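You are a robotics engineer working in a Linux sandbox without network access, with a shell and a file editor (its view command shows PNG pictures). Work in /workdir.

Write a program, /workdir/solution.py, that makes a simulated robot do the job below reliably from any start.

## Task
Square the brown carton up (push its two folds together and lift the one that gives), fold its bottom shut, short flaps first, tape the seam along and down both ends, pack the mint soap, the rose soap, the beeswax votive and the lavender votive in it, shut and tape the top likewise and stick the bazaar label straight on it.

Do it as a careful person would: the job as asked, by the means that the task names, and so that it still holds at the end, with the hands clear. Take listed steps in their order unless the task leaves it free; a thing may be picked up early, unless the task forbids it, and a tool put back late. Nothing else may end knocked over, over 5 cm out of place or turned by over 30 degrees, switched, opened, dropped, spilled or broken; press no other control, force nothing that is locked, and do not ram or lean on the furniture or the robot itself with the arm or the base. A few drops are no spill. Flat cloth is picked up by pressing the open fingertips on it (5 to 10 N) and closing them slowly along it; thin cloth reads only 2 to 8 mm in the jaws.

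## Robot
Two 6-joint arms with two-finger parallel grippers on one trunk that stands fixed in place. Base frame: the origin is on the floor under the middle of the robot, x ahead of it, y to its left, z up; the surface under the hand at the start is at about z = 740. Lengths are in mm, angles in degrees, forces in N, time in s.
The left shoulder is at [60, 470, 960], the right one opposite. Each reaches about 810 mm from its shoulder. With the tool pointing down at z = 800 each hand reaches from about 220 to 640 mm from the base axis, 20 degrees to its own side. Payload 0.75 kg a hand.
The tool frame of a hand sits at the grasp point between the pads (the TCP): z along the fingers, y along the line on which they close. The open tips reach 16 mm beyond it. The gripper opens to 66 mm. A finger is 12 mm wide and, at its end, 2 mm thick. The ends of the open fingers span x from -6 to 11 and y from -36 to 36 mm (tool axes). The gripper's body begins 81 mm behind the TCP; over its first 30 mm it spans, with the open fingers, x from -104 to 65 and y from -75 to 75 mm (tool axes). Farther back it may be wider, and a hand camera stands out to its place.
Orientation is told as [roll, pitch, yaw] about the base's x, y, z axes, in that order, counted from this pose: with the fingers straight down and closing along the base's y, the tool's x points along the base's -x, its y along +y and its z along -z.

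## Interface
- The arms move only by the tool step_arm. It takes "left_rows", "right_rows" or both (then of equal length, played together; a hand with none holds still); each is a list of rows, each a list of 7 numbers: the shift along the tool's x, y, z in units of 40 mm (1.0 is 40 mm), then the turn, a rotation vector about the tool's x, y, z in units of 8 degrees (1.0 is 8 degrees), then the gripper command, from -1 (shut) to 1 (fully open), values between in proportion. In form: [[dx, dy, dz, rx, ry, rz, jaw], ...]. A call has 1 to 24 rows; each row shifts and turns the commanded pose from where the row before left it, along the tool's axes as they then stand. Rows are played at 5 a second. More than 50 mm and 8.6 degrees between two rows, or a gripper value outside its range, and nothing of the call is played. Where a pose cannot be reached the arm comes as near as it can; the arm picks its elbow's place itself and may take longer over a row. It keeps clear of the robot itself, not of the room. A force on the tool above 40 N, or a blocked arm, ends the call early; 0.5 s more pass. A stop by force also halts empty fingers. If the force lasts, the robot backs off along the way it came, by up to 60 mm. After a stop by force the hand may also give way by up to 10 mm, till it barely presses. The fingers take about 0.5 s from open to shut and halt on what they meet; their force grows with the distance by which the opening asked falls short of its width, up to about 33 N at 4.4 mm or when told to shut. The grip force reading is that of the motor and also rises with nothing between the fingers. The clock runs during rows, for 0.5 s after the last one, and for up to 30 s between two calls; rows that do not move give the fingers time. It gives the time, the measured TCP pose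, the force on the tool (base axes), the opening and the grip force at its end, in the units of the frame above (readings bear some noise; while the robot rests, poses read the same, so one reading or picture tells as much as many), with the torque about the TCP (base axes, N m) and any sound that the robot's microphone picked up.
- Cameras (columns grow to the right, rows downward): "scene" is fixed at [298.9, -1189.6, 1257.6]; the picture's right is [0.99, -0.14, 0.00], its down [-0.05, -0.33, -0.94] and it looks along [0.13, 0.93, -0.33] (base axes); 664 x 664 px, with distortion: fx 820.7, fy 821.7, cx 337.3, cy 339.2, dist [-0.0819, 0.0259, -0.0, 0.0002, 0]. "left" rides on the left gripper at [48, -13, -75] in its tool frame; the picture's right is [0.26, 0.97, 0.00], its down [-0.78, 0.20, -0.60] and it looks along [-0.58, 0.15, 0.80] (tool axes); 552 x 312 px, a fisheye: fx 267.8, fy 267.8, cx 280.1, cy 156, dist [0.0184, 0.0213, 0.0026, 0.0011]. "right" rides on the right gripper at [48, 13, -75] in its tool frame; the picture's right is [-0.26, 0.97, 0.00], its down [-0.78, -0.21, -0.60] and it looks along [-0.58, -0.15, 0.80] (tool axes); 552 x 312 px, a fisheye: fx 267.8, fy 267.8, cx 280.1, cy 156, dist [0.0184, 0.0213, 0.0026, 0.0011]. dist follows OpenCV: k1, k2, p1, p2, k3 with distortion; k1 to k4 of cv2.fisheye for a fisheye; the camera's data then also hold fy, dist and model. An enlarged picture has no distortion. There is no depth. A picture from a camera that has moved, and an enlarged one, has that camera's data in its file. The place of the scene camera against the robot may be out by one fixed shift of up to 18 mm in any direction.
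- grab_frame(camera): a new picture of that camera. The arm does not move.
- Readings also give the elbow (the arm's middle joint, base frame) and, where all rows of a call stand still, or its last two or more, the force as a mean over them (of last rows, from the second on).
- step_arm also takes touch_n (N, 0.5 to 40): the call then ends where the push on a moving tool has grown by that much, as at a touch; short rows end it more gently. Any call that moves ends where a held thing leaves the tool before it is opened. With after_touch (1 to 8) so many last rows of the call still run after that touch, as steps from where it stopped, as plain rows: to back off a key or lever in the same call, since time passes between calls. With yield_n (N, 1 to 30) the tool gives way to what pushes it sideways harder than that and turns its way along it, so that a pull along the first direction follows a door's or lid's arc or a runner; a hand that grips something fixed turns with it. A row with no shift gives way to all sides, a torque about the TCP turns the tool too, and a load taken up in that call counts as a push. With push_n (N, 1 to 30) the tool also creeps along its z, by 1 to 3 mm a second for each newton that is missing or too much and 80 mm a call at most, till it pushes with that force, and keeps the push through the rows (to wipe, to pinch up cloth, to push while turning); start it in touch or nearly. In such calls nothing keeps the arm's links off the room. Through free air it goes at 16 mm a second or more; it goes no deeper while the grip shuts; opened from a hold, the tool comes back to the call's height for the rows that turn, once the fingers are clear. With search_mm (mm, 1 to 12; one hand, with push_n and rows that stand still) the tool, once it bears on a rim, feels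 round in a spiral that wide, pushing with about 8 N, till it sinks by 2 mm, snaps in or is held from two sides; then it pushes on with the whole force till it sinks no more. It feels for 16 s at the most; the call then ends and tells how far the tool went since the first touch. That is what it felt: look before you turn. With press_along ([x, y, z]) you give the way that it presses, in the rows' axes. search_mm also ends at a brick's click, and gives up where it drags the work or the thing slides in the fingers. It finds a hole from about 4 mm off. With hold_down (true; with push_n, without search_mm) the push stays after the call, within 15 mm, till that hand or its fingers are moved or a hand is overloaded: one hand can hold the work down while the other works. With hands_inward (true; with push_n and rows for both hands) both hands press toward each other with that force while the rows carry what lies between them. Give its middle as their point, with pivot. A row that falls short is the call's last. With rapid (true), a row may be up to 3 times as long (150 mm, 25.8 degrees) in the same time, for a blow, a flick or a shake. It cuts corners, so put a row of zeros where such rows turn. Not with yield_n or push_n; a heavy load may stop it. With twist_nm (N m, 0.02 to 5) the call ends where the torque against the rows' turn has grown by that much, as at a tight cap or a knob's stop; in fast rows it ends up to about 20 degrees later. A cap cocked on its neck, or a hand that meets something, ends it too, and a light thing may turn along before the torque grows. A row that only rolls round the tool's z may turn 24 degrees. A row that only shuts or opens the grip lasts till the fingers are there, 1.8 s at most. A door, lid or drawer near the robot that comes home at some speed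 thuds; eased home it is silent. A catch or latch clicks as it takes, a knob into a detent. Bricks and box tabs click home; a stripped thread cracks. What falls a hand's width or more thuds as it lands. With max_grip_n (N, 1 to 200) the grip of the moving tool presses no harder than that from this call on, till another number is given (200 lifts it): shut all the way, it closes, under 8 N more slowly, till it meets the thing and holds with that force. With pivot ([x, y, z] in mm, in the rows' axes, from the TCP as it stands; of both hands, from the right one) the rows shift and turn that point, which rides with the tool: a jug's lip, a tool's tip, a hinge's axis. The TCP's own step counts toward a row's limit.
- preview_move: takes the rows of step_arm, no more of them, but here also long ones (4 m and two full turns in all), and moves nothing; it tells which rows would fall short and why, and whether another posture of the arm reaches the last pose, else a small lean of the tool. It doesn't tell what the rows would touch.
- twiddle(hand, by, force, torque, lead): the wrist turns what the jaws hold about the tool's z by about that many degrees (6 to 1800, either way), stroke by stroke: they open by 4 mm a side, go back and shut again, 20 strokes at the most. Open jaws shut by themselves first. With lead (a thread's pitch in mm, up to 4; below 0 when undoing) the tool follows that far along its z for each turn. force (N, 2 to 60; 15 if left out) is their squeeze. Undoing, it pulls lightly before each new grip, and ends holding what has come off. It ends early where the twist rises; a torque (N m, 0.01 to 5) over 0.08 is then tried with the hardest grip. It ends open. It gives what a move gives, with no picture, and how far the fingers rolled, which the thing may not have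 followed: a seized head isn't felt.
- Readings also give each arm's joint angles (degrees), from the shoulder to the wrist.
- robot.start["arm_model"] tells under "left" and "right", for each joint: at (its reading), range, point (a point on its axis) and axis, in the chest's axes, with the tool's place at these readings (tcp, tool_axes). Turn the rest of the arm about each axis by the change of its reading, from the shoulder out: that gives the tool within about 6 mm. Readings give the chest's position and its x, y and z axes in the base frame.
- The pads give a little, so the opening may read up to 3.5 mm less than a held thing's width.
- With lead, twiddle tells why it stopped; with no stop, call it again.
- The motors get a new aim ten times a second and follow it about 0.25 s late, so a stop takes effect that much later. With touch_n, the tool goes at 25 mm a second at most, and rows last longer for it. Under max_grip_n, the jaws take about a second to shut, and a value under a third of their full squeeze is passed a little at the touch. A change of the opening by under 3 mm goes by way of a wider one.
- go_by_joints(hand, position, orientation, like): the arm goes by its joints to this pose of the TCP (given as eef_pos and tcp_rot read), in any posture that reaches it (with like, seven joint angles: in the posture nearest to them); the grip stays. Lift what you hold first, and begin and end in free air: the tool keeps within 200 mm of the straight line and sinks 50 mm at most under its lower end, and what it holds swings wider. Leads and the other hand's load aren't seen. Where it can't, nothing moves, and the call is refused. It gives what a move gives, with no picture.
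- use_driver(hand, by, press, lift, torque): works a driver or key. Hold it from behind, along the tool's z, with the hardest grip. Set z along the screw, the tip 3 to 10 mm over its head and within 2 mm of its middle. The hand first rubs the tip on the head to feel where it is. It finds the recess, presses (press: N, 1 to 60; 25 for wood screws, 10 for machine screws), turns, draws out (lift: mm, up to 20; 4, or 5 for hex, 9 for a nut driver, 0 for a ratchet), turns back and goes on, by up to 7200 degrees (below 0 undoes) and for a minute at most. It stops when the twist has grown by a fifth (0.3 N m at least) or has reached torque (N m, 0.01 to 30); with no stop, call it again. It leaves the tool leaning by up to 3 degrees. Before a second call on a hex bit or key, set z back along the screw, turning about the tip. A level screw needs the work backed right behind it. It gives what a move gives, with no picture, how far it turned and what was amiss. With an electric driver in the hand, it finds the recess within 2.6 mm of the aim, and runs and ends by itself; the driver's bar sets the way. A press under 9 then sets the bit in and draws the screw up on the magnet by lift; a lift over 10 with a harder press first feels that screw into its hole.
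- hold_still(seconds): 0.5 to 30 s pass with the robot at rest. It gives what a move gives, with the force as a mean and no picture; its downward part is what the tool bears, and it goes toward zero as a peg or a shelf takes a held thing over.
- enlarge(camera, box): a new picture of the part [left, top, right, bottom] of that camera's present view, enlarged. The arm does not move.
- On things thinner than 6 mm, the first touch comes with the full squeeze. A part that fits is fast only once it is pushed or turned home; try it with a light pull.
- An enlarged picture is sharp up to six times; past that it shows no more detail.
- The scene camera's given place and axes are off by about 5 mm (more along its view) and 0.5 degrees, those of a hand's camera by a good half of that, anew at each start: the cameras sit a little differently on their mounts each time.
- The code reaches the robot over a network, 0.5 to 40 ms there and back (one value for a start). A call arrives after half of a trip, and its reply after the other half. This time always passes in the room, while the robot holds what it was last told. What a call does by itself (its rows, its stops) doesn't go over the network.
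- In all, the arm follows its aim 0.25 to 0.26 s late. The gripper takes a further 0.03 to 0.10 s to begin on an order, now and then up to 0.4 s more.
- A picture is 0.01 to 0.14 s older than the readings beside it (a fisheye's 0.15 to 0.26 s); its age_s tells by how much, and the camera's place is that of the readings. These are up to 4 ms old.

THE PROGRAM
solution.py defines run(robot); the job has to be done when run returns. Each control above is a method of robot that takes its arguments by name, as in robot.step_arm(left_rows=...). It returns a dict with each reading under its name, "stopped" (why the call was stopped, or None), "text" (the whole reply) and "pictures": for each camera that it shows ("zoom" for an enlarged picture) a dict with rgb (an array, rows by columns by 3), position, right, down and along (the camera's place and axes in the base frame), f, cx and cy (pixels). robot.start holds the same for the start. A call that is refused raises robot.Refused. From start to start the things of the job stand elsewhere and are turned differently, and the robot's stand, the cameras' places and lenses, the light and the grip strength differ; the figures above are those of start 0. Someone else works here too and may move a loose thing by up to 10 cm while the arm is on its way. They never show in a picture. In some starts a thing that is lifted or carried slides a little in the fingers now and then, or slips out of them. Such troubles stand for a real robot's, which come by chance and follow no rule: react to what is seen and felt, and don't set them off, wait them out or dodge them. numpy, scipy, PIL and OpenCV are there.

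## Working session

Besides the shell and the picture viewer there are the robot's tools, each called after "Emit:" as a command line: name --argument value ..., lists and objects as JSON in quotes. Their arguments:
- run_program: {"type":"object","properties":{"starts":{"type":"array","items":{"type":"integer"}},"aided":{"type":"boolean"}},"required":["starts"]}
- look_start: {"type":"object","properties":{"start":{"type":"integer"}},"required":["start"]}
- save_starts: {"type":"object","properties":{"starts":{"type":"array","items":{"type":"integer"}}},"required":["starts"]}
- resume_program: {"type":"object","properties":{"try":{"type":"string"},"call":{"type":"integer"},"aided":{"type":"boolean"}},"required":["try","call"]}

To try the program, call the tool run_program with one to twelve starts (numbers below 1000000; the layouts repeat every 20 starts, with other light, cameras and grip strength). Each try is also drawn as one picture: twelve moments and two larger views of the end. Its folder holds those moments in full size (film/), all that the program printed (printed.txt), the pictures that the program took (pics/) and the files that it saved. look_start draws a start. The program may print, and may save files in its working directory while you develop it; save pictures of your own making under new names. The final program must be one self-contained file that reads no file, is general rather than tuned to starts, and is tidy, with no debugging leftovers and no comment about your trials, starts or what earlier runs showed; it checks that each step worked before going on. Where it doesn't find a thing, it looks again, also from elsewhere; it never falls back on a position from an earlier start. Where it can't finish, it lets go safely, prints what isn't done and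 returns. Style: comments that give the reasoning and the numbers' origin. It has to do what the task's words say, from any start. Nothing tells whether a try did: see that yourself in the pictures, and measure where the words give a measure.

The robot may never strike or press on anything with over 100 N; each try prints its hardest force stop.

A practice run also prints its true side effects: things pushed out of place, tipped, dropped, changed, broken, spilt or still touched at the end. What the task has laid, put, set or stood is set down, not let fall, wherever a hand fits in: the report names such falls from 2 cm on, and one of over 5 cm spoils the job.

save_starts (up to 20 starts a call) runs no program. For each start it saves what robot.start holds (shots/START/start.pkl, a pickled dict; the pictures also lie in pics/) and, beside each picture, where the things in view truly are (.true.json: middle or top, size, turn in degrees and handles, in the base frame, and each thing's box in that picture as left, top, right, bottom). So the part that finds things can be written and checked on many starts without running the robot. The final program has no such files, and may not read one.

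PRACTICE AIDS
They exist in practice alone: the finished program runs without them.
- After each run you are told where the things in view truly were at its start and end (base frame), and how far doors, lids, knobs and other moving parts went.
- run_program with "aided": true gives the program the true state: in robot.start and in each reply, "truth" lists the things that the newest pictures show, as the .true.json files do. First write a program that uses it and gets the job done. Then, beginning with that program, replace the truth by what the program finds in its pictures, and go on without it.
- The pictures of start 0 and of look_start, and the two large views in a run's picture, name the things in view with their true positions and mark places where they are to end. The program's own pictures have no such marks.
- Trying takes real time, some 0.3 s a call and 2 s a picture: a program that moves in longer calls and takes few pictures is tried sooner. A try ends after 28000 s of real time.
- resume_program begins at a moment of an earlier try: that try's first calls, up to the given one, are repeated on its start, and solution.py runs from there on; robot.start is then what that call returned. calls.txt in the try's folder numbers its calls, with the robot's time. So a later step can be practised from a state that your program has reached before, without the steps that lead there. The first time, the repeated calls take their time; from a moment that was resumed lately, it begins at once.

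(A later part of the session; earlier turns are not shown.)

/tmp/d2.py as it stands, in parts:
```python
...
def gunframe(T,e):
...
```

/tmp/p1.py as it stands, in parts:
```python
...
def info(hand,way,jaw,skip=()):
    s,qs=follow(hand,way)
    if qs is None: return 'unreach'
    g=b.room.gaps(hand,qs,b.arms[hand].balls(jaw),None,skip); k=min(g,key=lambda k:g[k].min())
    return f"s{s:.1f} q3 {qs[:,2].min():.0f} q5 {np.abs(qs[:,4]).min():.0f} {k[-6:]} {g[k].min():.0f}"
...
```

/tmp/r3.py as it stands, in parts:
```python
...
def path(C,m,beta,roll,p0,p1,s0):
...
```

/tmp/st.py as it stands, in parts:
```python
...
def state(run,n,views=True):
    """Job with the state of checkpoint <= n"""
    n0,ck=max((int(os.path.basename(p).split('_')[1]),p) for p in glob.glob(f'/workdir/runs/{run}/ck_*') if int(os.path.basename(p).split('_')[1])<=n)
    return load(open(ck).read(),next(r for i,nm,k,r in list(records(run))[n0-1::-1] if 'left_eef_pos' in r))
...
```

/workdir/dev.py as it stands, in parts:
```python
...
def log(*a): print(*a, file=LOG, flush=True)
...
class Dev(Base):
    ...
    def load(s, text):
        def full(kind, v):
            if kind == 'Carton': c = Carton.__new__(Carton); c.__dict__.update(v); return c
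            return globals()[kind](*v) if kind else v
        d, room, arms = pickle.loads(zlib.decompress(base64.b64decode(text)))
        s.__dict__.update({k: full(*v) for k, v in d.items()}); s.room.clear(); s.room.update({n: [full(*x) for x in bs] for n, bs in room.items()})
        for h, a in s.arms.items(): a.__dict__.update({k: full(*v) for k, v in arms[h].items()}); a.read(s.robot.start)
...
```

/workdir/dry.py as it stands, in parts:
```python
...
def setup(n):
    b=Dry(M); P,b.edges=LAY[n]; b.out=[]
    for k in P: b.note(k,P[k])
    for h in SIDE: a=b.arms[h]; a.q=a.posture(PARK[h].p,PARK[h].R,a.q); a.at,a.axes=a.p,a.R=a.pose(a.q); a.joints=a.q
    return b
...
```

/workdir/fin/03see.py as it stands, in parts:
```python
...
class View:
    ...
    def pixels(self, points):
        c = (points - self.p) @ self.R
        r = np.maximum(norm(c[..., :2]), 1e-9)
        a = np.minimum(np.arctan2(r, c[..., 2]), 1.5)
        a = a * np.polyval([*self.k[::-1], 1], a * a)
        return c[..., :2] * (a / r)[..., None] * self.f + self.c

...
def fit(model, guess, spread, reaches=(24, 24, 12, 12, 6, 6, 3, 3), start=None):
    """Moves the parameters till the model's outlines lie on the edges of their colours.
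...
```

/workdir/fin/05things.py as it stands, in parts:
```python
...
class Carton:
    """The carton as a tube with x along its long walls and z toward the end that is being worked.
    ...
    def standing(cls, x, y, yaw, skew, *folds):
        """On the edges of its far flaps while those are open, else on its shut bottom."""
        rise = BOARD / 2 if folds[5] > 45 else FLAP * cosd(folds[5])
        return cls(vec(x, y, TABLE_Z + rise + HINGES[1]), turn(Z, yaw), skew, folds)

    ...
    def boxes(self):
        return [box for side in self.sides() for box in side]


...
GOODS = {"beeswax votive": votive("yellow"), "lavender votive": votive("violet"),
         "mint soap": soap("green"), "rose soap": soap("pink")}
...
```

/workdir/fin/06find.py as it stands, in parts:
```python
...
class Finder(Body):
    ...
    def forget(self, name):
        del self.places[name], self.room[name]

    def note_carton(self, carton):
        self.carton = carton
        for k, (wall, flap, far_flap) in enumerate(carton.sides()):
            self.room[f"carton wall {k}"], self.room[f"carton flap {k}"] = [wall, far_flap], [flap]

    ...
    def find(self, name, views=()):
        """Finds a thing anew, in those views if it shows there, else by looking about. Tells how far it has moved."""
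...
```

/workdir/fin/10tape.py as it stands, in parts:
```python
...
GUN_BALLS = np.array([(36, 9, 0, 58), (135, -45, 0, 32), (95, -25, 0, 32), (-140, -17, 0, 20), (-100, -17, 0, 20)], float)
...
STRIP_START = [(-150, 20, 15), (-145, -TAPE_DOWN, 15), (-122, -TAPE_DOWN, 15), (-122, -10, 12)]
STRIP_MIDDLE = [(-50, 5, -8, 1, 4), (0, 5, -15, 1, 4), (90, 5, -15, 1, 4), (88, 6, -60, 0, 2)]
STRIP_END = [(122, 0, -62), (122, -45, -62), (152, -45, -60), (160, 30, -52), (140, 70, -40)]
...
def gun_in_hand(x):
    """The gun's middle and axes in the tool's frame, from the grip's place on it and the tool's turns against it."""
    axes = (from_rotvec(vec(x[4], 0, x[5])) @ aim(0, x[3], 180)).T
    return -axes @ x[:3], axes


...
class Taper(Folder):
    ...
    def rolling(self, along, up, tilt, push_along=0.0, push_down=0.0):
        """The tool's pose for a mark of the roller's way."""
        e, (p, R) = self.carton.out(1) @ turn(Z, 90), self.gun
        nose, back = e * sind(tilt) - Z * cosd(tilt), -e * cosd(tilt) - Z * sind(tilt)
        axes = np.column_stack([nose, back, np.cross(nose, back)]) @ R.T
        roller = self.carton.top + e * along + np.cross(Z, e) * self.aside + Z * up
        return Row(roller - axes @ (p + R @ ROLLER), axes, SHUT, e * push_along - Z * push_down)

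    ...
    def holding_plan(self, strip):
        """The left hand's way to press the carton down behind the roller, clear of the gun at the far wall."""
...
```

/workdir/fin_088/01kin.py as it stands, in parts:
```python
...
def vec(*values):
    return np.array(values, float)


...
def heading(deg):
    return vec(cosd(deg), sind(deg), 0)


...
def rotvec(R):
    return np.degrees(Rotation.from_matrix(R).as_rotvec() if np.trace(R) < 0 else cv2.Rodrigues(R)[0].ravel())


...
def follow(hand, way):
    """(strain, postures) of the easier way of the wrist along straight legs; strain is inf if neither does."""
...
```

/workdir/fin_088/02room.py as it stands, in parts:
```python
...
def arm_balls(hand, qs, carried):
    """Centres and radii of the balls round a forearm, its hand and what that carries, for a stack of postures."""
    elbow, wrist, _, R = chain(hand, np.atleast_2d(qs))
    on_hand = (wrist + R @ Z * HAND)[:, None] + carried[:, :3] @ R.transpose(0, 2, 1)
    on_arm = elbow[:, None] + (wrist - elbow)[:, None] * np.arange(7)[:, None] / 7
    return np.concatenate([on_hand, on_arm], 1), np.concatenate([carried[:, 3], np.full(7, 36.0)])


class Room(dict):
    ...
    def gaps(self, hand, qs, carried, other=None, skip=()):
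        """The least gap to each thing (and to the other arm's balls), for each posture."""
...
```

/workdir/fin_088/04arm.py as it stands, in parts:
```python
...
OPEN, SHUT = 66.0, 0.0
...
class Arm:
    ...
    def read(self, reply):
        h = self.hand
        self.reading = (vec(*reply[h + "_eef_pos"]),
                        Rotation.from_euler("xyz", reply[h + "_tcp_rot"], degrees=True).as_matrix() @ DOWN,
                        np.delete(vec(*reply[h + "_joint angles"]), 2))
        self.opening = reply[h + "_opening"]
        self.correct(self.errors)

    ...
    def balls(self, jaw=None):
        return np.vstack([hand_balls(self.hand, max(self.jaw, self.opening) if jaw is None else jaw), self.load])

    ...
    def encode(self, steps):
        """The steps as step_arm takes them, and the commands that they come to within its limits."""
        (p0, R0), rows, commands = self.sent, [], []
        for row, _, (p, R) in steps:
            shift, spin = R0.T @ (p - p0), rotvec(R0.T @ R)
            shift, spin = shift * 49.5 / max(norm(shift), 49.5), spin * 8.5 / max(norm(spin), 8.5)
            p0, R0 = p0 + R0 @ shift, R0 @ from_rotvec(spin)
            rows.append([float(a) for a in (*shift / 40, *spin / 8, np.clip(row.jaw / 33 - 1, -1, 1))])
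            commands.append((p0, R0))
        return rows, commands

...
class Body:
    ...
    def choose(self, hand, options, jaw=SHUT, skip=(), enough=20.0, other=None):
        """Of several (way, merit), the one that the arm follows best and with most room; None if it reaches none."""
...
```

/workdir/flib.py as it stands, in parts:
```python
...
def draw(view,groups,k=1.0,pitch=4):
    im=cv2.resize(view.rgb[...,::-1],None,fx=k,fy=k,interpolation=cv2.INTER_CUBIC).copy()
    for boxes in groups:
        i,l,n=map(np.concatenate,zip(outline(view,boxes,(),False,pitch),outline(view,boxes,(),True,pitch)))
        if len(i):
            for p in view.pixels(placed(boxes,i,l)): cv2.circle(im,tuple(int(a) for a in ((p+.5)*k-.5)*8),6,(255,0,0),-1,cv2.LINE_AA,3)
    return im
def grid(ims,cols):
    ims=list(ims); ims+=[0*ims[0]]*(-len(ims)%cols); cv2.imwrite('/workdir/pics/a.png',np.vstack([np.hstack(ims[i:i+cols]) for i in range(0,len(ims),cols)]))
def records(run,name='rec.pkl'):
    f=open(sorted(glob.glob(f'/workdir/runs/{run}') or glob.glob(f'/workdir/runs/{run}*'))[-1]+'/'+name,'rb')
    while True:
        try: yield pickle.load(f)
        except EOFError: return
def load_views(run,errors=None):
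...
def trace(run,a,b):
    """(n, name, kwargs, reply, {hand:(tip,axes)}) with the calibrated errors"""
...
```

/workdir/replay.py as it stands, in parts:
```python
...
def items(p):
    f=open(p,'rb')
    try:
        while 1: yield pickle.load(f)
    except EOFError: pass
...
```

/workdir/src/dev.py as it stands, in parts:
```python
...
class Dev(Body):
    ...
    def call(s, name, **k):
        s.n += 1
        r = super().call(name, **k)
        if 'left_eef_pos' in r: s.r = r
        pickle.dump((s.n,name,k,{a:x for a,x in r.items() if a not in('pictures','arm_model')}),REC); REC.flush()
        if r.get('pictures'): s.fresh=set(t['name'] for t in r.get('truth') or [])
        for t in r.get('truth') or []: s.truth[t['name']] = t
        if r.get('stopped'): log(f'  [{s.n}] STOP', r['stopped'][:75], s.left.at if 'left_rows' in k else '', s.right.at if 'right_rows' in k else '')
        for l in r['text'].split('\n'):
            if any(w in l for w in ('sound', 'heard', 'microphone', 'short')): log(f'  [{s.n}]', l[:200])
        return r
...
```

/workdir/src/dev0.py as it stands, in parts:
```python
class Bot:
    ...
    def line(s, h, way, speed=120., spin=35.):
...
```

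```bash
cd /workdir && cat > /tmp/h1.py <<'EOF'
import sys; sys.argv=['x']; exec(open('/workdir/dry.py').read().split("V=os.environ")[0]); V=None
b=setup(0); b.forget('flat carton'); b.forget('tape gun')
for n in GOODS: b.forget(n)
GR=vec(-43,-17.3,-5)
for top in (0,1):
  for (dx,dy,dyaw) in ((0,0,0),(-14,15,0),(14,-15,5),(-10,0,5),(0,0,-5)):
    f=[90,90,90,90]+([90]*4 if top else [0]*4)
    b.note_carton(Carton.standing(400+dx,-195+dy,133+dyaw,90,*f)); b.aside=-5
    b.gun=p,R=gun_in_hand(vec(*GR,50,0,0)); b.right.load=np.column_stack([p+GUN_BALLS[:,:3]@R.T,GUN_BALLS[:,3]])
    plan=b.choose('right',[([b.rolling(*m) for m in STRIP_START+STRIP_MIDDLE+STRIP_END],0)],22,('carton',))
    hold=b.holding_plan(plan); lp,lr=arm_balls('left',hold.qs[-1],b.left.balls(SHUT))
    print('top' if top else 'bot',dx,dy,dyaw,'plan',round(plan.gap),round(plan.worth),'hold',round(hold.gap))
    for droop in (50,44,38,32):
        b.gun=p,R=gun_in_hand(vec(*GR,droop,0,0)); b.right.load=np.column_stack([p+GUN_BALLS[:,:3]@R.T,GUN_BALLS[:,3]]); line=f'   d{droop}: '
        for t in (-62,-66,-70,-74,-78):
            way=[b.rolling(*m) for m in [(-96,5,5)]+STRIP_MIDDLE+[(126,0,t),(122,-42,t),(150,-42,-58),(160,30,-52),(140,70,-40)]]
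            s,qs=follow('right',way)
            if qs is None: line+=f'{t}: none | '; continue
            g=b.room.gaps('right',qs[len(qs)//2:],b.right.balls(22),(lp[0],lr),('carton',))
            line+=f"{t}: s{s:.1f} st{g['stand'].min():.0f} L{g['other arm'].min():.0f} q3 {qs[:,2].max():.0f}| "
        print(line)
EOF
python3 /tmp/h1.py
```

```text
bot 0 0 0 plan 90 19 hold 5
   d50: -62: s0.0 st93 L3 q3 99| -66: s0.0 st93 L5 q3 99| -70: s0.0 st77 L5 q3 99| -74: s0.0 st60 L7 q3 99| -78: s0.0 st43 L7 q3 99| 
   d44: -62: s0.0 st93 L3 q3 105| -66: s0.0 st91 L5 q3 105| -70: s0.0 st75 L5 q3 105| -74: s0.0 st58 L7 q3 105| -78: s0.0 st41 L7 q3 105| 
   d38: -62: s0.0 st93 L3 q3 110| -66: s0.0 st88 L5 q3 110| -70: s0.0 st72 L5 q3 110| -74: s0.0 st56 L7 q3 110| -78: s0.0 st40 L7 q3 110| 
   d32: -62: s0.4 st93 L3 q3 115| -66: s0.4 st84 L5 q3 115| -70: s0.4 st69 L5 q3 115| -74: s0.4 st53 L7 q3 115| -78: s0.4 st38 L7 q3 115| 
bot -14 15 0 plan 77 19 hold 5
   d50: -62: s0.0 st79 L3 q3 99| -66: s0.0 st79 L5 q3 99| -70: s0.0 st77 L5 q3 99| -74: s0.0 st60 L7 q3 99| -78: s0.0 st43 L7 q3 99| 
   d44: -62: s0.0 st79 L3 q3 105| -66: s0.0 st79 L5 q3 105| -70: s0.0 st75 L5 q3 105| -74: s0.0 st58 L7 q3 105| -78: s0.0 st41 L7 q3 105| 
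   d38: -62: s0.0 st79 L3 q3 110| -66: s0.0 st79 L5 q3 110| -70: s0.0 st72 L5 q3 110| -74: s0.0 st56 L7 q3 110| -78: s0.0 st40 L7 q3 110| 
   d32: -62: s0.4 st79 L3 q3 115| -66: s0.4 st79 L5 q3 115| -70: s0.4 st69 L5 q3 115| -74: s0.4 st53 L7 q3 115| -78: s0.4 st38 L7 q3 115| 
bot 14 -15 5 plan 94 19 hold 5
   d50: -62: s0.0 st97 L3 q3 101| -66: s0.0 st94 L5 q3 101| -70: s0.0 st77 L5 q3 101| -74: s0.0 st60 L7 q3 101| -78: s0.0 st43 L7 q3 101| 
   d44: -62: s0.0 st97 L3 q3 107| -66: s0.0 st91 L5 q3 107| -70: s0.0 st75 L5 q3 107| -74: s0.0 st58 L7 q3 107| -78: s0.0 st41 L7 q3 107| 
   d38: -62: s0.0 st97 L3 q3 112| -66: s0.0 st88 L5 q3 112| -70: s0.0 st72 L5 q3 112| -74: s0.0 st56 L7 q3 112| -78: s0.0 st40 L7 q3 112| 
   d32: -62: s0.5 st97 L3 q3 117| -66: s0.5 st84 L5 q3 117| -70: s0.5 st69 L5 q3 117| -74: s0.5 st53 L7 q3 117| -78: s0.5 st38 L7 q3 117| 
bot -10 0 5 plan 72 19 hold 15
   d50: -62: s0.0 st74 L10 q3 102| -66: s0.0 st74 L11 q3 102| -70: s0.0 st74 L11 q3 102| -74: s0.0 st60 L16 q3 102| -78: s0.0 st43 L16 q3 102| 
   d44: -62: s0.0 st74 L10 q3 107| -66: s0.0 st74 L11 q3 107| -70: s0.0 st74 L11 q3 107| -74: s0.0 st58 L16 q3 107| -78: s0.0 st41 L16 q3 107| 
   d38: -62: s0.0 st74 L10 q3 112| -66: s0.0 st74 L11 q3 112| -70: s0.0 st72 L11 q3 112| -74: s0.0 st56 L16 q3 112| -78: s0.0 st40 L16 q3 112| 
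   d32: -62: s0.4 st74 L10 q3 117| -66: s0.4 st74 L11 q3 117| -70: s0.4 st69 L11 q3 117| -74: s0.4 st53 L16 q3 117| -78: s0.4 st38 L16 q3 117| 
bot 0 0 -5 plan 100 19 hold -14
   d50: -62: s0.0 st102 L-8 q3 99| -66: s0.0 st94 L-4 q3 99| -70: s0.0 st77 L-4 q3 99| -74: s0.0 st60 L-5 q3 99| -78: s0.0 st43 L-5 q3 99| 
   d44: -62: s0.0 st102 L-8 q3 104| -66: s0.0 st91 L-4 q3 104| -70: s0.0 st75 L-4 q3 104| -74: s0.0 st58 L-5 q3 104| -78: s0.0 st41 L-5 q3 104| 
   d38: -62: s0.0 st102 L-8 q3 109| -66: s0.0 st88 L-4 q3 109| -70: s0.0 st72 L-4 q3 109| -74: s0.0 st56 L-5 q3 109| -78: s0.0 st40 L-5 q3 109| 
   d32: -62: s0.4 st99 L-8 q3 114| -66: s0.4 st84 L-4 q3 114| -70: s0.4 st69 L-4 q3 114| -74: s0.4 st53 L-5 q3 114| -78: s0.4 st38 L-5 q3 114| 
top 0 0 0 plan 34 19 hold -3
   d50: -62: s0.0 st37 L-4 q3 111| -66: s0.0 st21 L-4 q3 111| -70: s0.0 st4 L-4 q3 111| -74: s0.0 st-13 L1 q3 111| -78: s0.0 st-30 L1 q3 111| 
   d44: -62: s0.2 st34 L-4 q3 116| -66: s0.2 st18 L-4 q3 116| -70: s0.2 st1 L-4 q3 116| -74: s0.2 st-15 L1 q3 116| -78: s0.2 st-32 L1 q3 116| 
   d38: -62: s0.8 st30 L-4 q3 121| -66: s0.8 st14 L-4 q3 121| -70: s0.8 st-1 L-4 q3 121| -74: s0.8 st-17 L1 q3 121| -78: s0.8 st-34 L1 q3 121| 
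   d32: -62: none | -66: none | -70: none | -74: none | -78: none | 
top -14 15 0 plan 29 19 hold 11
   d50: -62: s0.0 st35 L-3 q3 111| -66: s0.0 st21 L2 q3 111| -70: s0.0 st4 L2 q3 111| -74: s0.0 st-13 L3 q3 111| -78: s0.0 st-30 L3 q3 111| 
   d44: -62: s0.1 st34 L-3 q3 116| -66: s0.1 st18 L2 q3 116| -70: s0.1 st1 L2 q3 116| -74: s0.1 st-15 L3 q3 116| -78: s0.1 st-32 L3 q3 116| 
   d38: -62: s0.8 st30 L-3 q3 121| -66: s0.8 st14 L2 q3 121| -70: s0.8 st-1 L2 q3 121| -74: s0.8 st-17 L3 q3 121| -78: s0.8 st-34 L3 q3 121| 
   d32: -62: none | -66: none | -70: none | -74: none | -78: none | 
top 14 -15 5 plan 34 19 hold -14
   d50: -62: s0.0 st37 L-8 q3 113| -66: s0.0 st21 L-4 q3 113| -70: s0.0 st4 L-4 q3 113| -74: s0.0 st-13 L-5 q3 113| -78: s0.0 st-30 L-5 q3 113| 
   d44: -62: s0.2 st34 L-8 q3 118| -66: s0.2 st18 L-4 q3 118| -70: s0.2 st1 L-4 q3 118| -74: s0.2 st-15 L-5 q3 118| -78: s0.2 st-32 L-5 q3 118| 
   d38: -62: s0.9 st30 L-8 q3 122| -66: s0.9 st14 L-4 q3 122| -70: s0.9 st-1 L-4 q3 122| -74: s0.9 st-17 L-5 q3 122| -78: s0.9 st-34 L-5 q3 122| 
   d32: -62: none | -66: none | -70: none | -74: none | -78: none | 
top -10 0 5 plan 23 19 hold 5
   d50: -62: s0.0 st29 L3 q3 114| -66: s0.0 st21 L5 q3 114| -70: s0.0 st4 L5 q3 114| -74: s0.0 st-13 L7 q3 114| -78: s0.0 st-30 L7 q3 114| 
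   d44: -62: s0.2 st29 L3 q3 118| -66: s0.2 st18 L5 q3 118| -70: s0.2 st1 L5 q3 118| -74: s0.2 st-15 L7 q3 118| -78: s0.2 st-32 L7 q3 118| 
   d38: -62: s0.8 st29 L3 q3 123| -66: s0.8 st14 L5 q3 123| -70: s0.8 st-1 L5 q3 123| -74: s0.8 st-17 L7 q3 123| -78: s0.8 st-34 L7 q3 123| 
   d32: -62: none | -66: none | -70: none | -74: none | -78: none | 
top 0 0 -5 plan 34 19 hold -14
   d50: -62: s0.0 st37 L-8 q3 111| -66: s0.0 st21 L-4 q3 111| -70: s0.0 st4 L-4 q3 111| -74: s0.0 st-13 L-5 q3 111| -78: s0.0 st-30 L-5 q3 111| 
   d44: -62: s0.1 st34 L-8 q3 116| -66: s0.1 st18 L-4 q3 116| -70: s0.1 st1 L-4 q3 116| -74: s0.1 st-15 L-5 q3 116| -78: s0.1 st-32 L-5 q3 116| 
   d38: -62: s0.8 st30 L-8 q3 121| -66: s0.8 st14 L-4 q3 121| -70: s0.8 st-1 L-4 q3 121| -74: s0.8 st-17 L-5 q3 121| -78: s0.8 st-34 L-5 q3 121| 
   d32: -62: none | -66: none | -70: none | -74: none | -78: none | 
```

```bash
cd /workdir && for s in 41 43 45 49 51 52 53 54 56 57; do echo $s $(grep fit_gun runs/090_start$s/log.txt | head -12 | sed 's/.*array(\[//; s/\]).*//; s/[ .]//g' | awk 'NR%5==1' | tr '\n' ' '); done; cat > /tmp/h2.py <<'EOF'
import sys; sys.path.insert(0,'/tmp'); from d2 import *
for run in sys.argv[1:]:
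    L=pickle.load(open(f'/workdir/runs/{run}/tape.pkl','rb')); tags={t[0] for t in L if tuple(t[1][:3])==(-145,-52,15)}
    T={}; line=run[9:]
    for n,name,kw,r,o in trace(run,0,9999):
        T.update({t['name']:t for t in r.get('truth') or []})
        if n in tags:
            w,phi,yw,rl,c,tilt,az=row(T); gc,R=gunframe(T,heading(az)); p,A=o['right'][:2]
            z=R.T@A[:,2]; dr=math.degrees(math.atan2(z[0],-z[2])); line+=f' | {(R.T@(p-gc)).round()} d{dr:.0f} o{r["right_opening"]:.1f} g{r["right_gripper_force"]:.0f}'
    print(line[:200])
EOF
cd /tmp; python3 h2.py 090_start{41,43,45,49,51,52,53,54,56,57}
```

```text
41 -49,-18,-9,51,1,-0 -48,-16,-8,51,-0,-2 -46,-18,-9,51,1,-0
43 -47,-17,-9,43,1,-1 -48,-19,-9,43,2,1 -48,-17,-9,43,1,-1
45 -47,-16,-9,51,1,-0 -46,-16,-6,48,1,0
49 -50,-16,-9,48,-2,-2 -50,-16,-10,46,-2,-2 -45,-17,-12,44,1,-1
51 -48,-18,-11,44,2,1 -47,-18,-9,44,2,-0 -46,-18,-9,44,1,1
52 -47,-17,-8,52,0,-0 -45,-17,-7,52,0,-0 -44,-18,-7,52,0,-0
53 -43,-18,-9,46,2,-0 -46,-19,-9,48,1,-0
54 -49,-17,-10,51,1,0 -48,-16,-9,51,1,0 -48,-16,-9,51,1,0
56 -49,-17,-8,52,0,0 -50,-15,-6,52,-1,-2
57 -44,-18,-10,52,1,-0 -49,-18,-10,51,0,0 -49,-18,-8,52,0,0
41 | [-36. -17. -11.] d51 o22.0 g23 | [-34. -18. -10.] d51 o21.9 g23 | [-34. -18. -11.] d51 o21.8 g23
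43 | [-33. -14. -11.] d42 o21.5 g33 | [-36. -14. -10.] d42 o21.8 g33 | [-35. -14. -12.] d43 o21.9 g33 | [-32. -13. -11.] d42 o21.9 g33
45 | [-32. -17. -15.] d51 o21.7 g33 | [-31. -18. -11.] d49 o21.7 g33
49 | [-36. -22. -23.] d50 o21.9 g33 | [-37. -20. -26.] d46 o22.1 g33 | [-34. -21. -26.] d42 o22.0 g33 | [-35. -21. -27.] d42 o22.1 g33
51 | [-33. -20. -19.] d44 o21.6 g33 | [-32. -20. -15.] d43 o21.9 g33 | [-30. -21. -15.] d43 o22.3 g33 | [-33. -21. -16.] d45 o21.8 g33
52 | [-31. -24.  -3.] d53 o21.8 g22 | [-29. -24.  -0.] d53 o22.1 g22 | [-33. -24.  -0.] d53 o21.7 g22 | [-31. -24.  -1.] d53 o21.8 g21
53 | [-33. -17. -13.] d51 o21.7 g28 | [-34. -17. -13.] d51 o22.0 g28
54 | [-34. -18. -16.] d52 o21.8 g22 | [-32. -18. -15.] d52 o21.7 g22 | [-34. -18. -14.] d52 o21.7 g22
56 | [-34. -19. -13.] d52 o21.9 g32 | [-34. -19. -12.] d53 o21.7 g32
57 | [-29. -15. -14.] d51 o21.8 g33 | [-33. -16. -15.] d51 o21.7 g33 | [-36. -15. -11.] d53 o21.6 g33 | [-32. -14. -10.] d46 o21.8 g32
```

```bash
cd /workdir && grep -n "see \|is_taped\|trouble\|TROUBLE\|lay_strip" runs/090_start52/log.txt | tail -32 | cut -c1-130; cat flib.py | head -60
```

```text
80:   [638] see [ 369. -170.  130.   92.   47.  -21.   -1.  -22.] 0.87 297
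82:   [649] see [ 368. -167.  130.   93.   92.  -21.   -0.  -22.] 0.89 278
84:   [671] see [ 391. -191.  130.   93.   89.  -22.   42.  -22.] 0.85 247
87:   [682] see [ 395. -192.  131.   93.   91.  -22.   87.  -22.] 0.83 251
89:    [682] is_taped False 0
90:   [697] see [ 395. -191.  131.   93.   92.    1.   88.    2.] 0.81 224
92:   [722] see [ 390. -158.  132.   93.   96.    1.   88.   45.] 0.81 247
94:   [741] see [ 356. -175.  133.   92.   96.   46.   88.   42.] 0.9 256
97:   [754] see [ 399. -200.  133.   92.   95.   47.   90.   42.] 0.84 233
98:   [762] see [ 397. -201.  133.   92.   95.   86.   90.   83.] 0.91 140
100:  [777] lay_strip
113:   [853] see [ 397. -201.  133.   92.   95.   74.   90.   90.] 0.6 147
114:   [855] see [ 397. -204.  133.   92.   97.   83.   90.   92.] 0.66 205
115:   [857] see [ 399. -201.  133.   92.   95.   84.   90.   85.] 0.66 177
116:[857] trouble in shut and tape the top : the carton is not seen standing
117:   [864] see [ 398. -200.  133.   92.   95.   71.   90.   77.] 0.69 174
118:    [871] is_taped False 0
119:   [879] see [ 400. -201.  132.   92.   95.   86.   90.   94.] 0.9 94
121:  [893] lay_strip
134:   [966] see [ 400. -202.  132.   92.   95.   72.   90.   89.] 0.6 156
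135:   [968] see [ 400. -204.  132.   92.   97.   83.   90.   89.] 0.66 206
136:   [970] see [ 402. -202.  132.   92.   97.   82.   90.   92.] 0.56 176
137:[970] trouble in shut and tape the top : the carton is not seen standing
138:   [977] see [ 402. -202.  132.   92.   95.   72.   90.   92.] 0.68 169
139:    [984] is_taped False 0
140:   [992] see [ 403. -204.  132.   92.   95.   85.   90.   94.] 0.71 95
142:  [1005] lay_strip
155:   [1082] see [ 402. -205.  132.   92.   97.   72.   90.   91.] 0.62 164
156:   [1084] see [ 403. -207.  132.   92.   98.   83.   90.   92.] 0.67 209
157:   [1086] see [ 405. -205.  132.   92.   97.   83.   90.   91.] 0.62 198
158:[1086] trouble in shut and tape the top : the carton is not seen standing
162:   [1104] see [ 405. -204.  132.   92.   95.   80.   90.   87.] 0.76 121
import json,glob,pickle,sys,time,os
for f in sorted(glob.glob('/workdir/fin/*.py')): exec(compile(open(f).read(),f,'exec'))
np.set_printoptions(suppress=True,linewidth=200,precision=1)
def truth(s):
    T={}
    for f in glob.glob(f'/workdir/shots/{s}/pics/*.true.json'):
        d=json.load(open(f))
        for t in (d if isinstance(d,list) else d['things']): T[t['name']]=t
    return T
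def draw(view,groups,k=1.0,pitch=4):
    im=cv2.resize(view.rgb[...,::-1],None,fx=k,fy=k,interpolation=cv2.INTER_CUBIC).copy()
    for boxes in groups:
        i,l,n=map(np.concatenate,zip(outline(view,boxes,(),False,pitch),outline(view,boxes,(),True,pitch)))
        if len(i):
            for p in view.pixels(placed(boxes,i,l)): cv2.circle(im,tuple(int(a) for a in ((p+.5)*k-.5)*8),6,(255,0,0),-1,cv2.LINE_AA,3)
    return im
def grid(ims,cols):
    ims=list(ims); ims+=[0*ims[0]]*(-len(ims)%cols); cv2.imwrite('/workdir/pics/a.png',np.vstack([np.hstack(ims[i:i+cols]) for i in range(0,len(ims),cols)]))
def records(run,name='rec.pkl'):
    f=open(sorted(glob.glob(f'/workdir/runs/{run}') or glob.glob(f'/workdir/runs/{run}*'))[-1]+'/'+name,'rb')
    while True:
        try: yield pickle.load(f)
        except EOFError: return
def load_views(run,errors=None):
    out=[]
    for d in records(run,'views.pkl'):
        h=d['hand']; rd,op,er=d['arms'][h]
        E={k:Errors.of(a[2]) if errors is None else errors[k] for k,a in d['arms'].items()}
        v=View(d['pic'],h,*rd).corrected(E[h])
        for k,(r,o,_) in d['arms'].items():
            pts,rad=arm_balls(k,r[2]+E[k].joints,hand_balls(k,o)); v.hide(pts[0],rad)
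        v.info=d; out.append(v)
    return out
def true_places(T):
    P={}
    if 'brown carton back wall' in T:
        az=T['brown carton inside']['yaw']; P['flat carton']=vec(*(np.array(T['brown carton back wall']['centre'])-heading(az)*75)[:2],az)
    for n,m,d in [(g,g,0) for g in GOODS]+[('tape gun','red tape gun',0),('label','bazaar label',90)]:
        if m in T: P[n]=vec(*T[m]['centre'][:2],T[m]['yaw']+d)
    return P
def cal(s):
    pl,E=pickle.load(open(f'/tmp/cal{s}.pkl','rb')); return pl,{h:Errors.of(E[h]) for h in E}
def trace(run,a,b):
    """(n, name, kwargs, reply, {hand:(tip,axes)}) with the calibrated errors"""
    E=None
    for d in records(run,'views.pkl'): E={k:Errors.of(x[2]) for k,x in d['arms'].items()}
    for n,name,k,r in records(run):
        if a<=n<=b and 'left_eef_pos' in r:
            out={}
            for h in SIDE:
                arm=Arm(h,r); arm.correct(E[h]); out[h]=(arm.tip,arm.axes)
            yield n,name,k,r,out

def versus(c,info,end):
    """errors of a fitted standing carton against the fresh truth: per flap (hinge error, angle error)"""
    out=[]
    for n in ('left','right','front','back'):
        m=f'brown carton {n} {end} flap'
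        if m in info['truth']:
            t=info['truth'][m]; k=min(range(4),key=lambda k:norm(c.hinge(k)-t['pivot'])); out.append((k,c.hinge(k)-t['pivot'],round(t['now']),round(c.folds[k]-t['now'])))
```

```bash
cd /tmp && cat > h3.py <<'EOF'
import sys; sys.path.insert(0,'/tmp'); from st import *
run='090_start52'; V=load_views(run); b=state(run,700)
c=Carton.standing(397,-201,133,92,95,90,90,90,90,90,90,90); b.places={}; ims=[]
for v in V:
    if 845<=v.info['n']<=857:
        print(v.info['n'],v.hand)
        ims+= [cv2.resize(v.rgb[...,::-1],None,fx=1.3,fy=1.3), draw(v,[c.boxes()],1.3)]
grid(ims,2)
EOF
python3 h3.py
```

```text
846 right
849 left
853 right
855 right
857 right
```

View /workdir/pics/a.png

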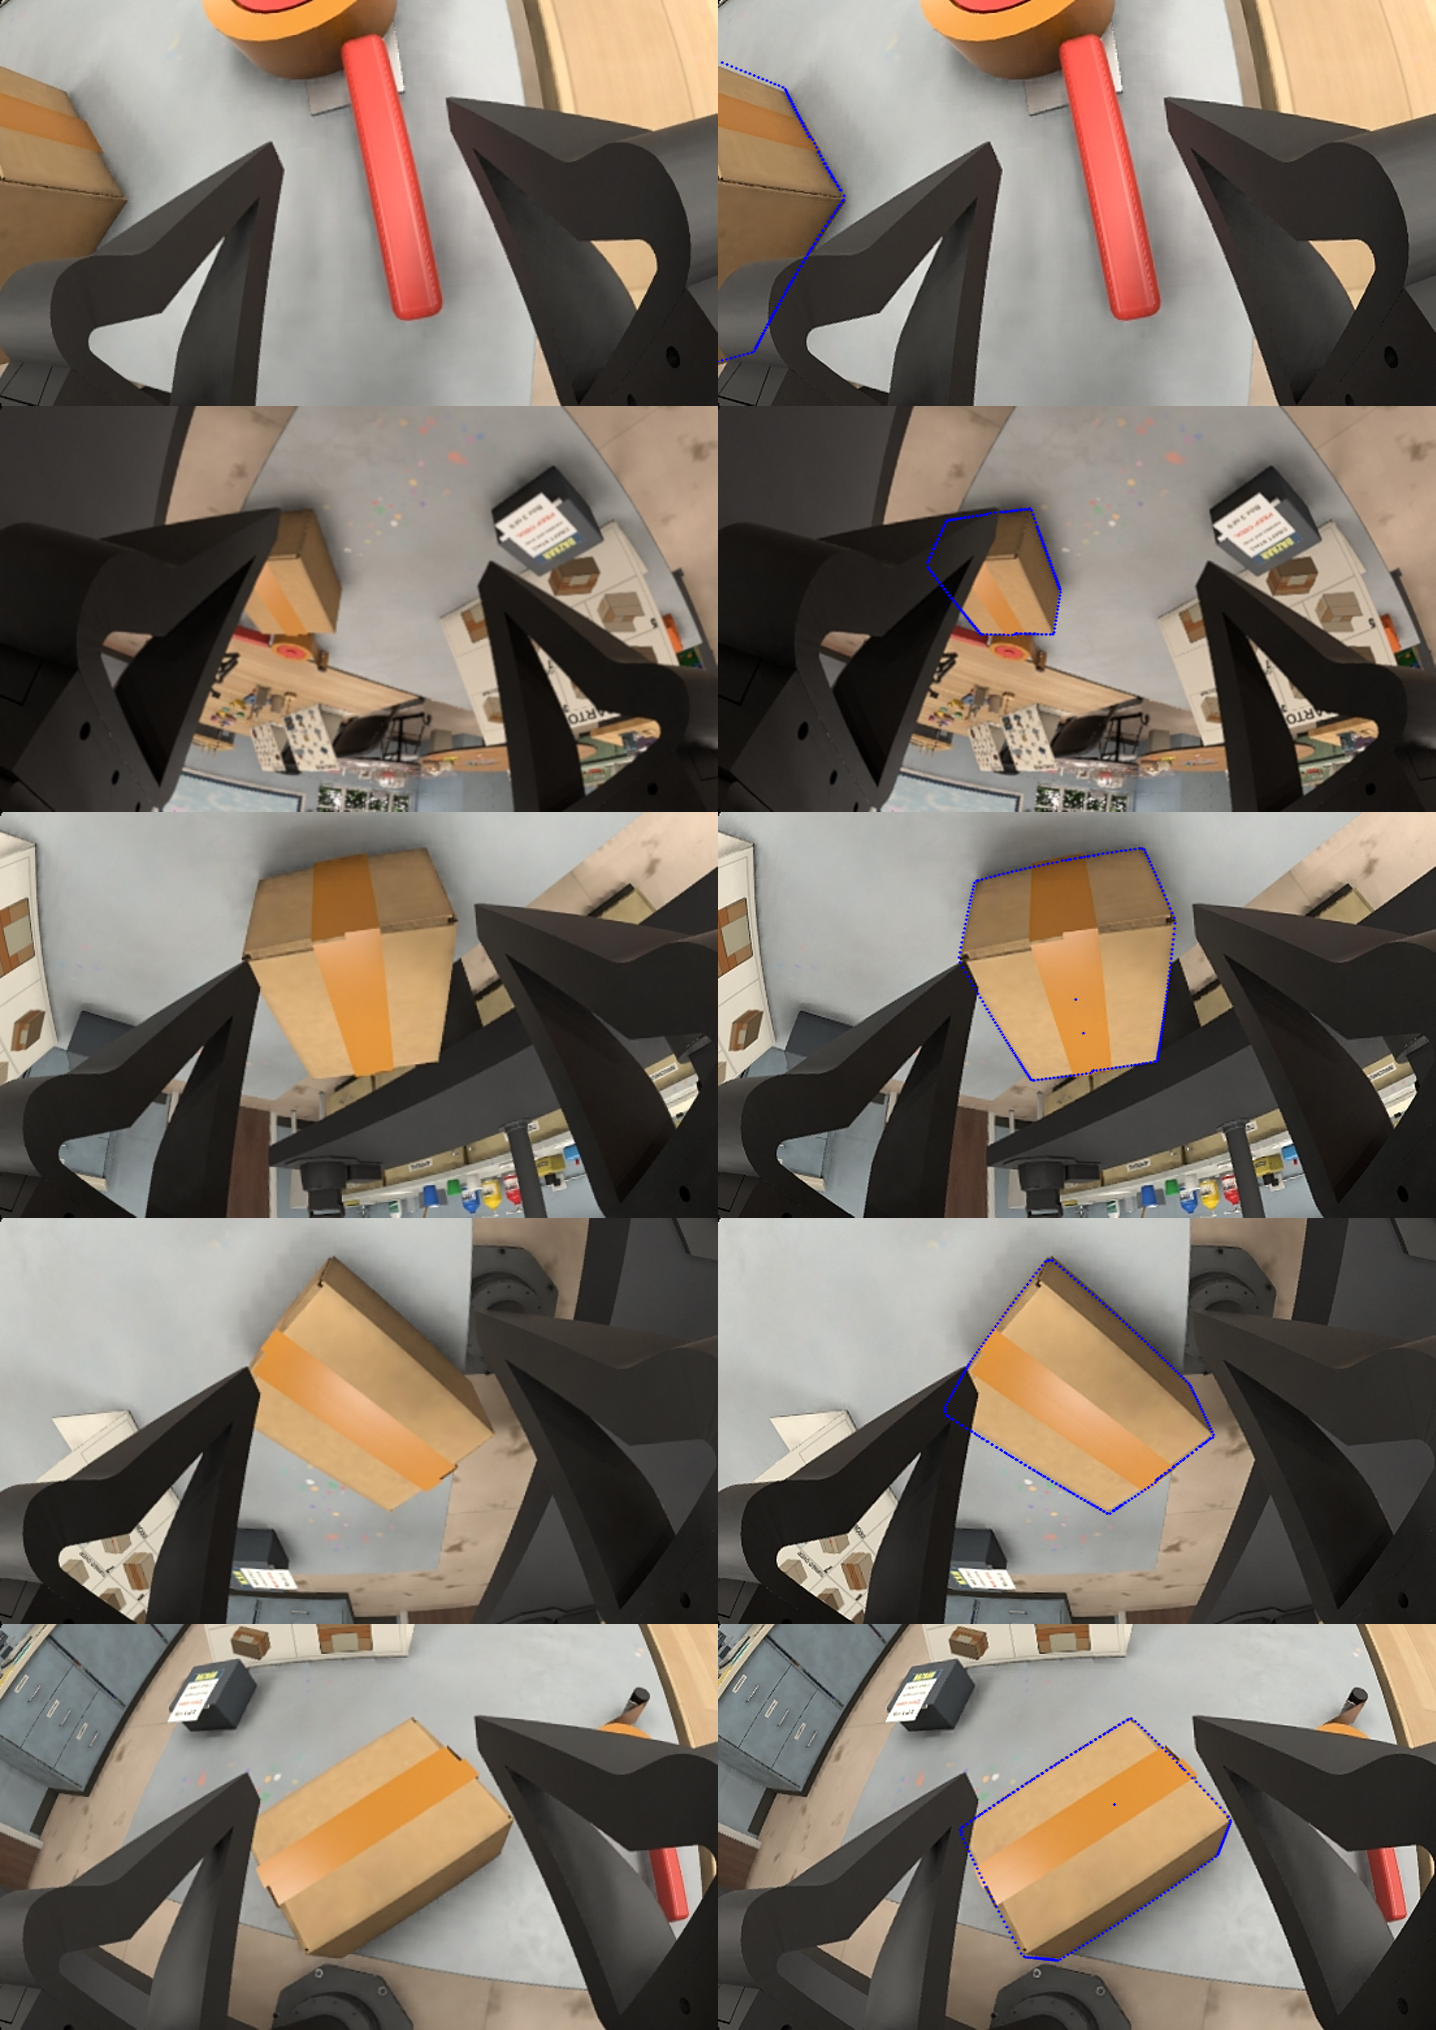

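```bash
cd /tmp && cat > h4.py <<'EOF'
import sys; sys.path.insert(0,'/tmp'); from st import *
for run in sys.argv[1:]:
    V=load_views(run); txt=open(f'/workdir/runs/{run}/log.txt').read(); R={n:(nm,k,r) for n,nm,k,r in records(run)}
    sees=[(int(a),np.array(b.split(),float),float(c)) for a,b,c in re.findall(r'\[(\d+)\] see \[([^\]]*)\] (\S+)',txt)]
    line=run[9:]+': '
    for n,x,sh in sees:
        if len(x)<8 or sh<.75: continue
        v=[v for v in V if v.hand=='left' and n-6<=v.info['n']<n]
        if not v: continue
        v=v[-1]; top=v.info['stage'].find('top')>=0 or v.info['stage'].startswith(('pack','lay','turn'))
        far=[90]*4 if top else [0]*4
        f=fit(lambda y:[(v,'card',Carton.standing(y[0],y[1],*x[2:8],*far).boxes(),())],x[:2],(20,20),(24,16,10,6,4))
        m=v.info['n']-1
        while not(R[m][0]=='step_arm' and 'left_rows' in R[m][1]): m-=1
        d=v.pixels(vec(*f.x,800))-v.pixels(vec(*x[:2],800))
        line+=f"{n}({v.info['n']-m},{v.info['pic']['age_s']:.2f}) {d[0]:.0f},{d[1]:.0f}|"
    print(line[:700])
EOF
python3 h4.py 090_start{52,53,45,41}
```

```text
52: 113(12,0.20) -1,-1|138(1,0.20) -1,-1|163(1,0.21) -1,-0|171(10,0.19) -2,-0|187(1,0.20) -2,-1|208(22,0.21) -2,-1|220(33,0.21) -2,-1|237(1,0.21) -2,-1|260(1,0.20) -2,-1|277(19,0.21) -1,0|295(1,0.20) -2,-2|389(1,0.20) -1,-1|418(1,0.19) -0,-1|437(1,0.20) -1,-1|495(25,0.20) -1,-1|547(24,0.21) -1,-2|578(55,0.19) -1,-2|611(88,0.21) -1,-2|638(1,0.19) -1,-0|649(12,0.19) -1,-0|671(34,0.20) -1,-0|682(45,0.19) -1,-0|697(1,0.21) -2,-1|722(1,0.21) 0,-1|741(21,0.20) -1,-0|754(1,0.18) -2,-2|
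53: 117(14,0.20) -0,1|144(1,0.22) -1,1|168(1,0.21) -0,1|179(12,0.20) -0,1|197(1,0.21) -1,-1|219(23,0.22) -1,-0|229(33,0.22) -1,0|246(1,0.22) -1,0|271(1,0.23) -2,0|286(17,0.21) -1,1|305(1,0.21) -2,0|401(1,0.21) 0,0|425(1,0.20) -1,0|443(1,0.23) 0,0|561(25,0.22) 0,1|611(24,0.21) 0,1|663(23,0.23) 0,1|713(22,0.21) -0,0|742(1,0.21) -0,1|752(11,0.21) 0,1|773(32,0.23) 0,0|783(42,0.21) 0,1|798(1,0.21) -1,0|821(1,0.21) -1,1|837(18,0.22) 1,1|852(1,0.22) -1,0|971(1,0.20) 0,0|
45: 96(12,0.21) -1,-1|124(1,0.22) -1,0|153(1,0.22) -1,-0|164(12,0.21) -0,0|182(1,0.21) -1,0|203(22,0.20) -1,-1|214(33,0.20) -0,-0|231(1,0.22) -0,1|253(1,0.23) -0,1|271(20,0.21) 0,1|290(1,0.22) 0,1|392(1,0.20) 0,-0|420(1,0.22) 0,0|438(1,0.21) 0,0|456(1,0.23) 0,-0|473(1,0.22) 0,0|625(56,0.20) 1,0|659(90,0.22) 1,0|683(1,0.22) 1,-0|694(12,0.20) -0,-1|713(31,0.23) 0,-0|722(40,0.20) 0,-0|739(1,0.20) -1,-0|760(1,0.21) 0,0|779(21,0.22) 1,0|795(1,0.21) -0,-0|895(1,0.23) 0,-0|
41: 146(12,0.23) -0,-0|172(1,0.22) -1,0|202(1,0.23) -0,1|210(10,0.22) -1,1|225(1,0.23) -1,-1|244(20,0.23) -0,-1|253(29,0.23) -1,-0|270(1,0.20) -1,1|293(1,0.22) -1,1|311(20,0.21) -0,1|327(1,0.21) -2,0|423(1,0.20) -0,-0|529(1,0.22) 0,1|
```

```bash
cd /tmp && cat > h5.py <<'EOF'
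import sys; sys.path.insert(0,'/tmp'); from st import *
for n,nm,k,r in records('090_start52'):
    if 845<=n<=853 or 750<=n<=752: print(n,nm,{a:len(x) if hasattr(x,'__len__') and a!='camera' else x for a,x in k.items()},r.get('t'),r.get('left_eef_pos'),r.get('left_joint angles'),r.get('left_opening'))
V=load_views('090_start52')
for v in V:
    if v.hand=='left' and v.info['n']>700: print(v.info['n'],v.mount[0],rotvec(v.mount[1]),v.read[2], v.info['pic']['age_s'])
EOF
python3 h5.py
```

```text
750 step_arm {'left_rows': 1} 1482.8 [326.4, 237.5, 1097.1] [32.3, -14.6, 0.0, 102.4, 16.4, 72.3, -37.8] 65.9
751 grab_frame {'camera': 'left'} None None None None
752 step_arm {'right_rows': 24} 1490.3 [326.1, 237.7, 1097.1] [32.3, -14.7, 0.0, 102.4, 16.4, 72.4, -37.8] 65.9
845 step_arm {'right_rows': 8} 1641.8 [494.3, -113.2, 917.0] [43.9, 58.0, 0.0, 46.4, 71.4, 38.8, -82.8] 0.2
846 grab_frame {'camera': 'right'} None None None None
847 step_arm {'left_rows': 14} 1645.2 [326.3, 235.8, 1098.1] [32.7, -14.4, 0.0, 102.0, 16.3, 72.5, -37.0] 0.2
848 step_arm {'left_rows': 1} 1646.5 [324.7, 237.0, 1097.3] [32.5, -14.8, 0.0, 102.6, 16.5, 72.4, -37.4] 65.7
849 grab_frame {'camera': 'left'} None None None None
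850 step_arm {'right_rows': 24} 1652.0 [324.6, 237.1, 1097.4] [32.5, -14.9, 0.0, 102.6, 16.6, 72.3, -37.4] 65.7
851 step_arm {'right_rows': 24} 1657.4 [324.6, 237.3, 1097.6] [32.5, -14.9, 0.0, 102.6, 16.6, 72.3, -37.4] 65.7
852 step_arm {'right_rows': 1} 1658.1 [324.6, 237.3, 1097.7] [32.5, -14.9, 0.0, 102.6, 16.6, 72.3, -37.4] 65.7
853 grab_frame {'camera': 'right'} None None None None
719 [ 47.8 -12.4 -74.3] [-31.2 -23.9  72.6] [ 32.1 -14.5 102.3  16.8  72.5 -37.9] 0.214
739 [ 47.8 -12.7 -74.2] [-31.2 -23.8  72.5] [ 32.2 -14.9 102.6  16.7  72.3 -37.9] 0.203
751 [ 48.  -12.2 -74.3] [-31.2 -23.9  72.5] [ 32.3 -14.6 102.4  16.4  72.3 -37.8] 0.184
849 [ 48.1 -12.6 -74.4] [-31.2 -23.9  72.5] [ 32.5 -14.8 102.6  16.5  72.4 -37.4] 0.212
861 [ 47.9 -12.7 -74.2] [-31.2 -23.9  72.5] [ 32.5 -15.1 102.5  16.3  72.4 -37.3] 0.188
868 [ 48.4 -12.3 -74.3] [-31.  -23.9  72.5] [  36.1   35.1   62.7  -33.5   61.6 -110.6] 0.186
962 [ 47.9 -12.4 -74.4] [-31.2 -23.9  72.5] [ 32.4 -15.  102.6  16.3  72.5 -37.3] 0.214
974 [ 47.6 -12.4 -74.5] [-31.2 -23.9  72.5] [ 32.4 -15.1 102.5  16.2  72.4 -37.2] 0.194
981 [ 48.4 -12.1 -74.5] [-31.1 -24.   72.5] [  35.9   35.3   62.3  -33.6   61.7 -110.8] 0.207
1078 [ 47.8 -12.3 -74.1] [-31.2 -24.   72.5] [ 32.3 -14.6 102.3  16.5  72.4 -37.6] 0.206
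1093 [ 48.3 -12.3 -74.4] [-31.  -23.9  72.5] [  35.9   35.5   62.   -33.4   61.7 -111. ] 0.185
1095 [ 48.2 -12.8 -74.2] [-31.2 -24.   72.6] [ 51.9  37.6 103.2 -94.4  56.2  45.4] 0.184
```

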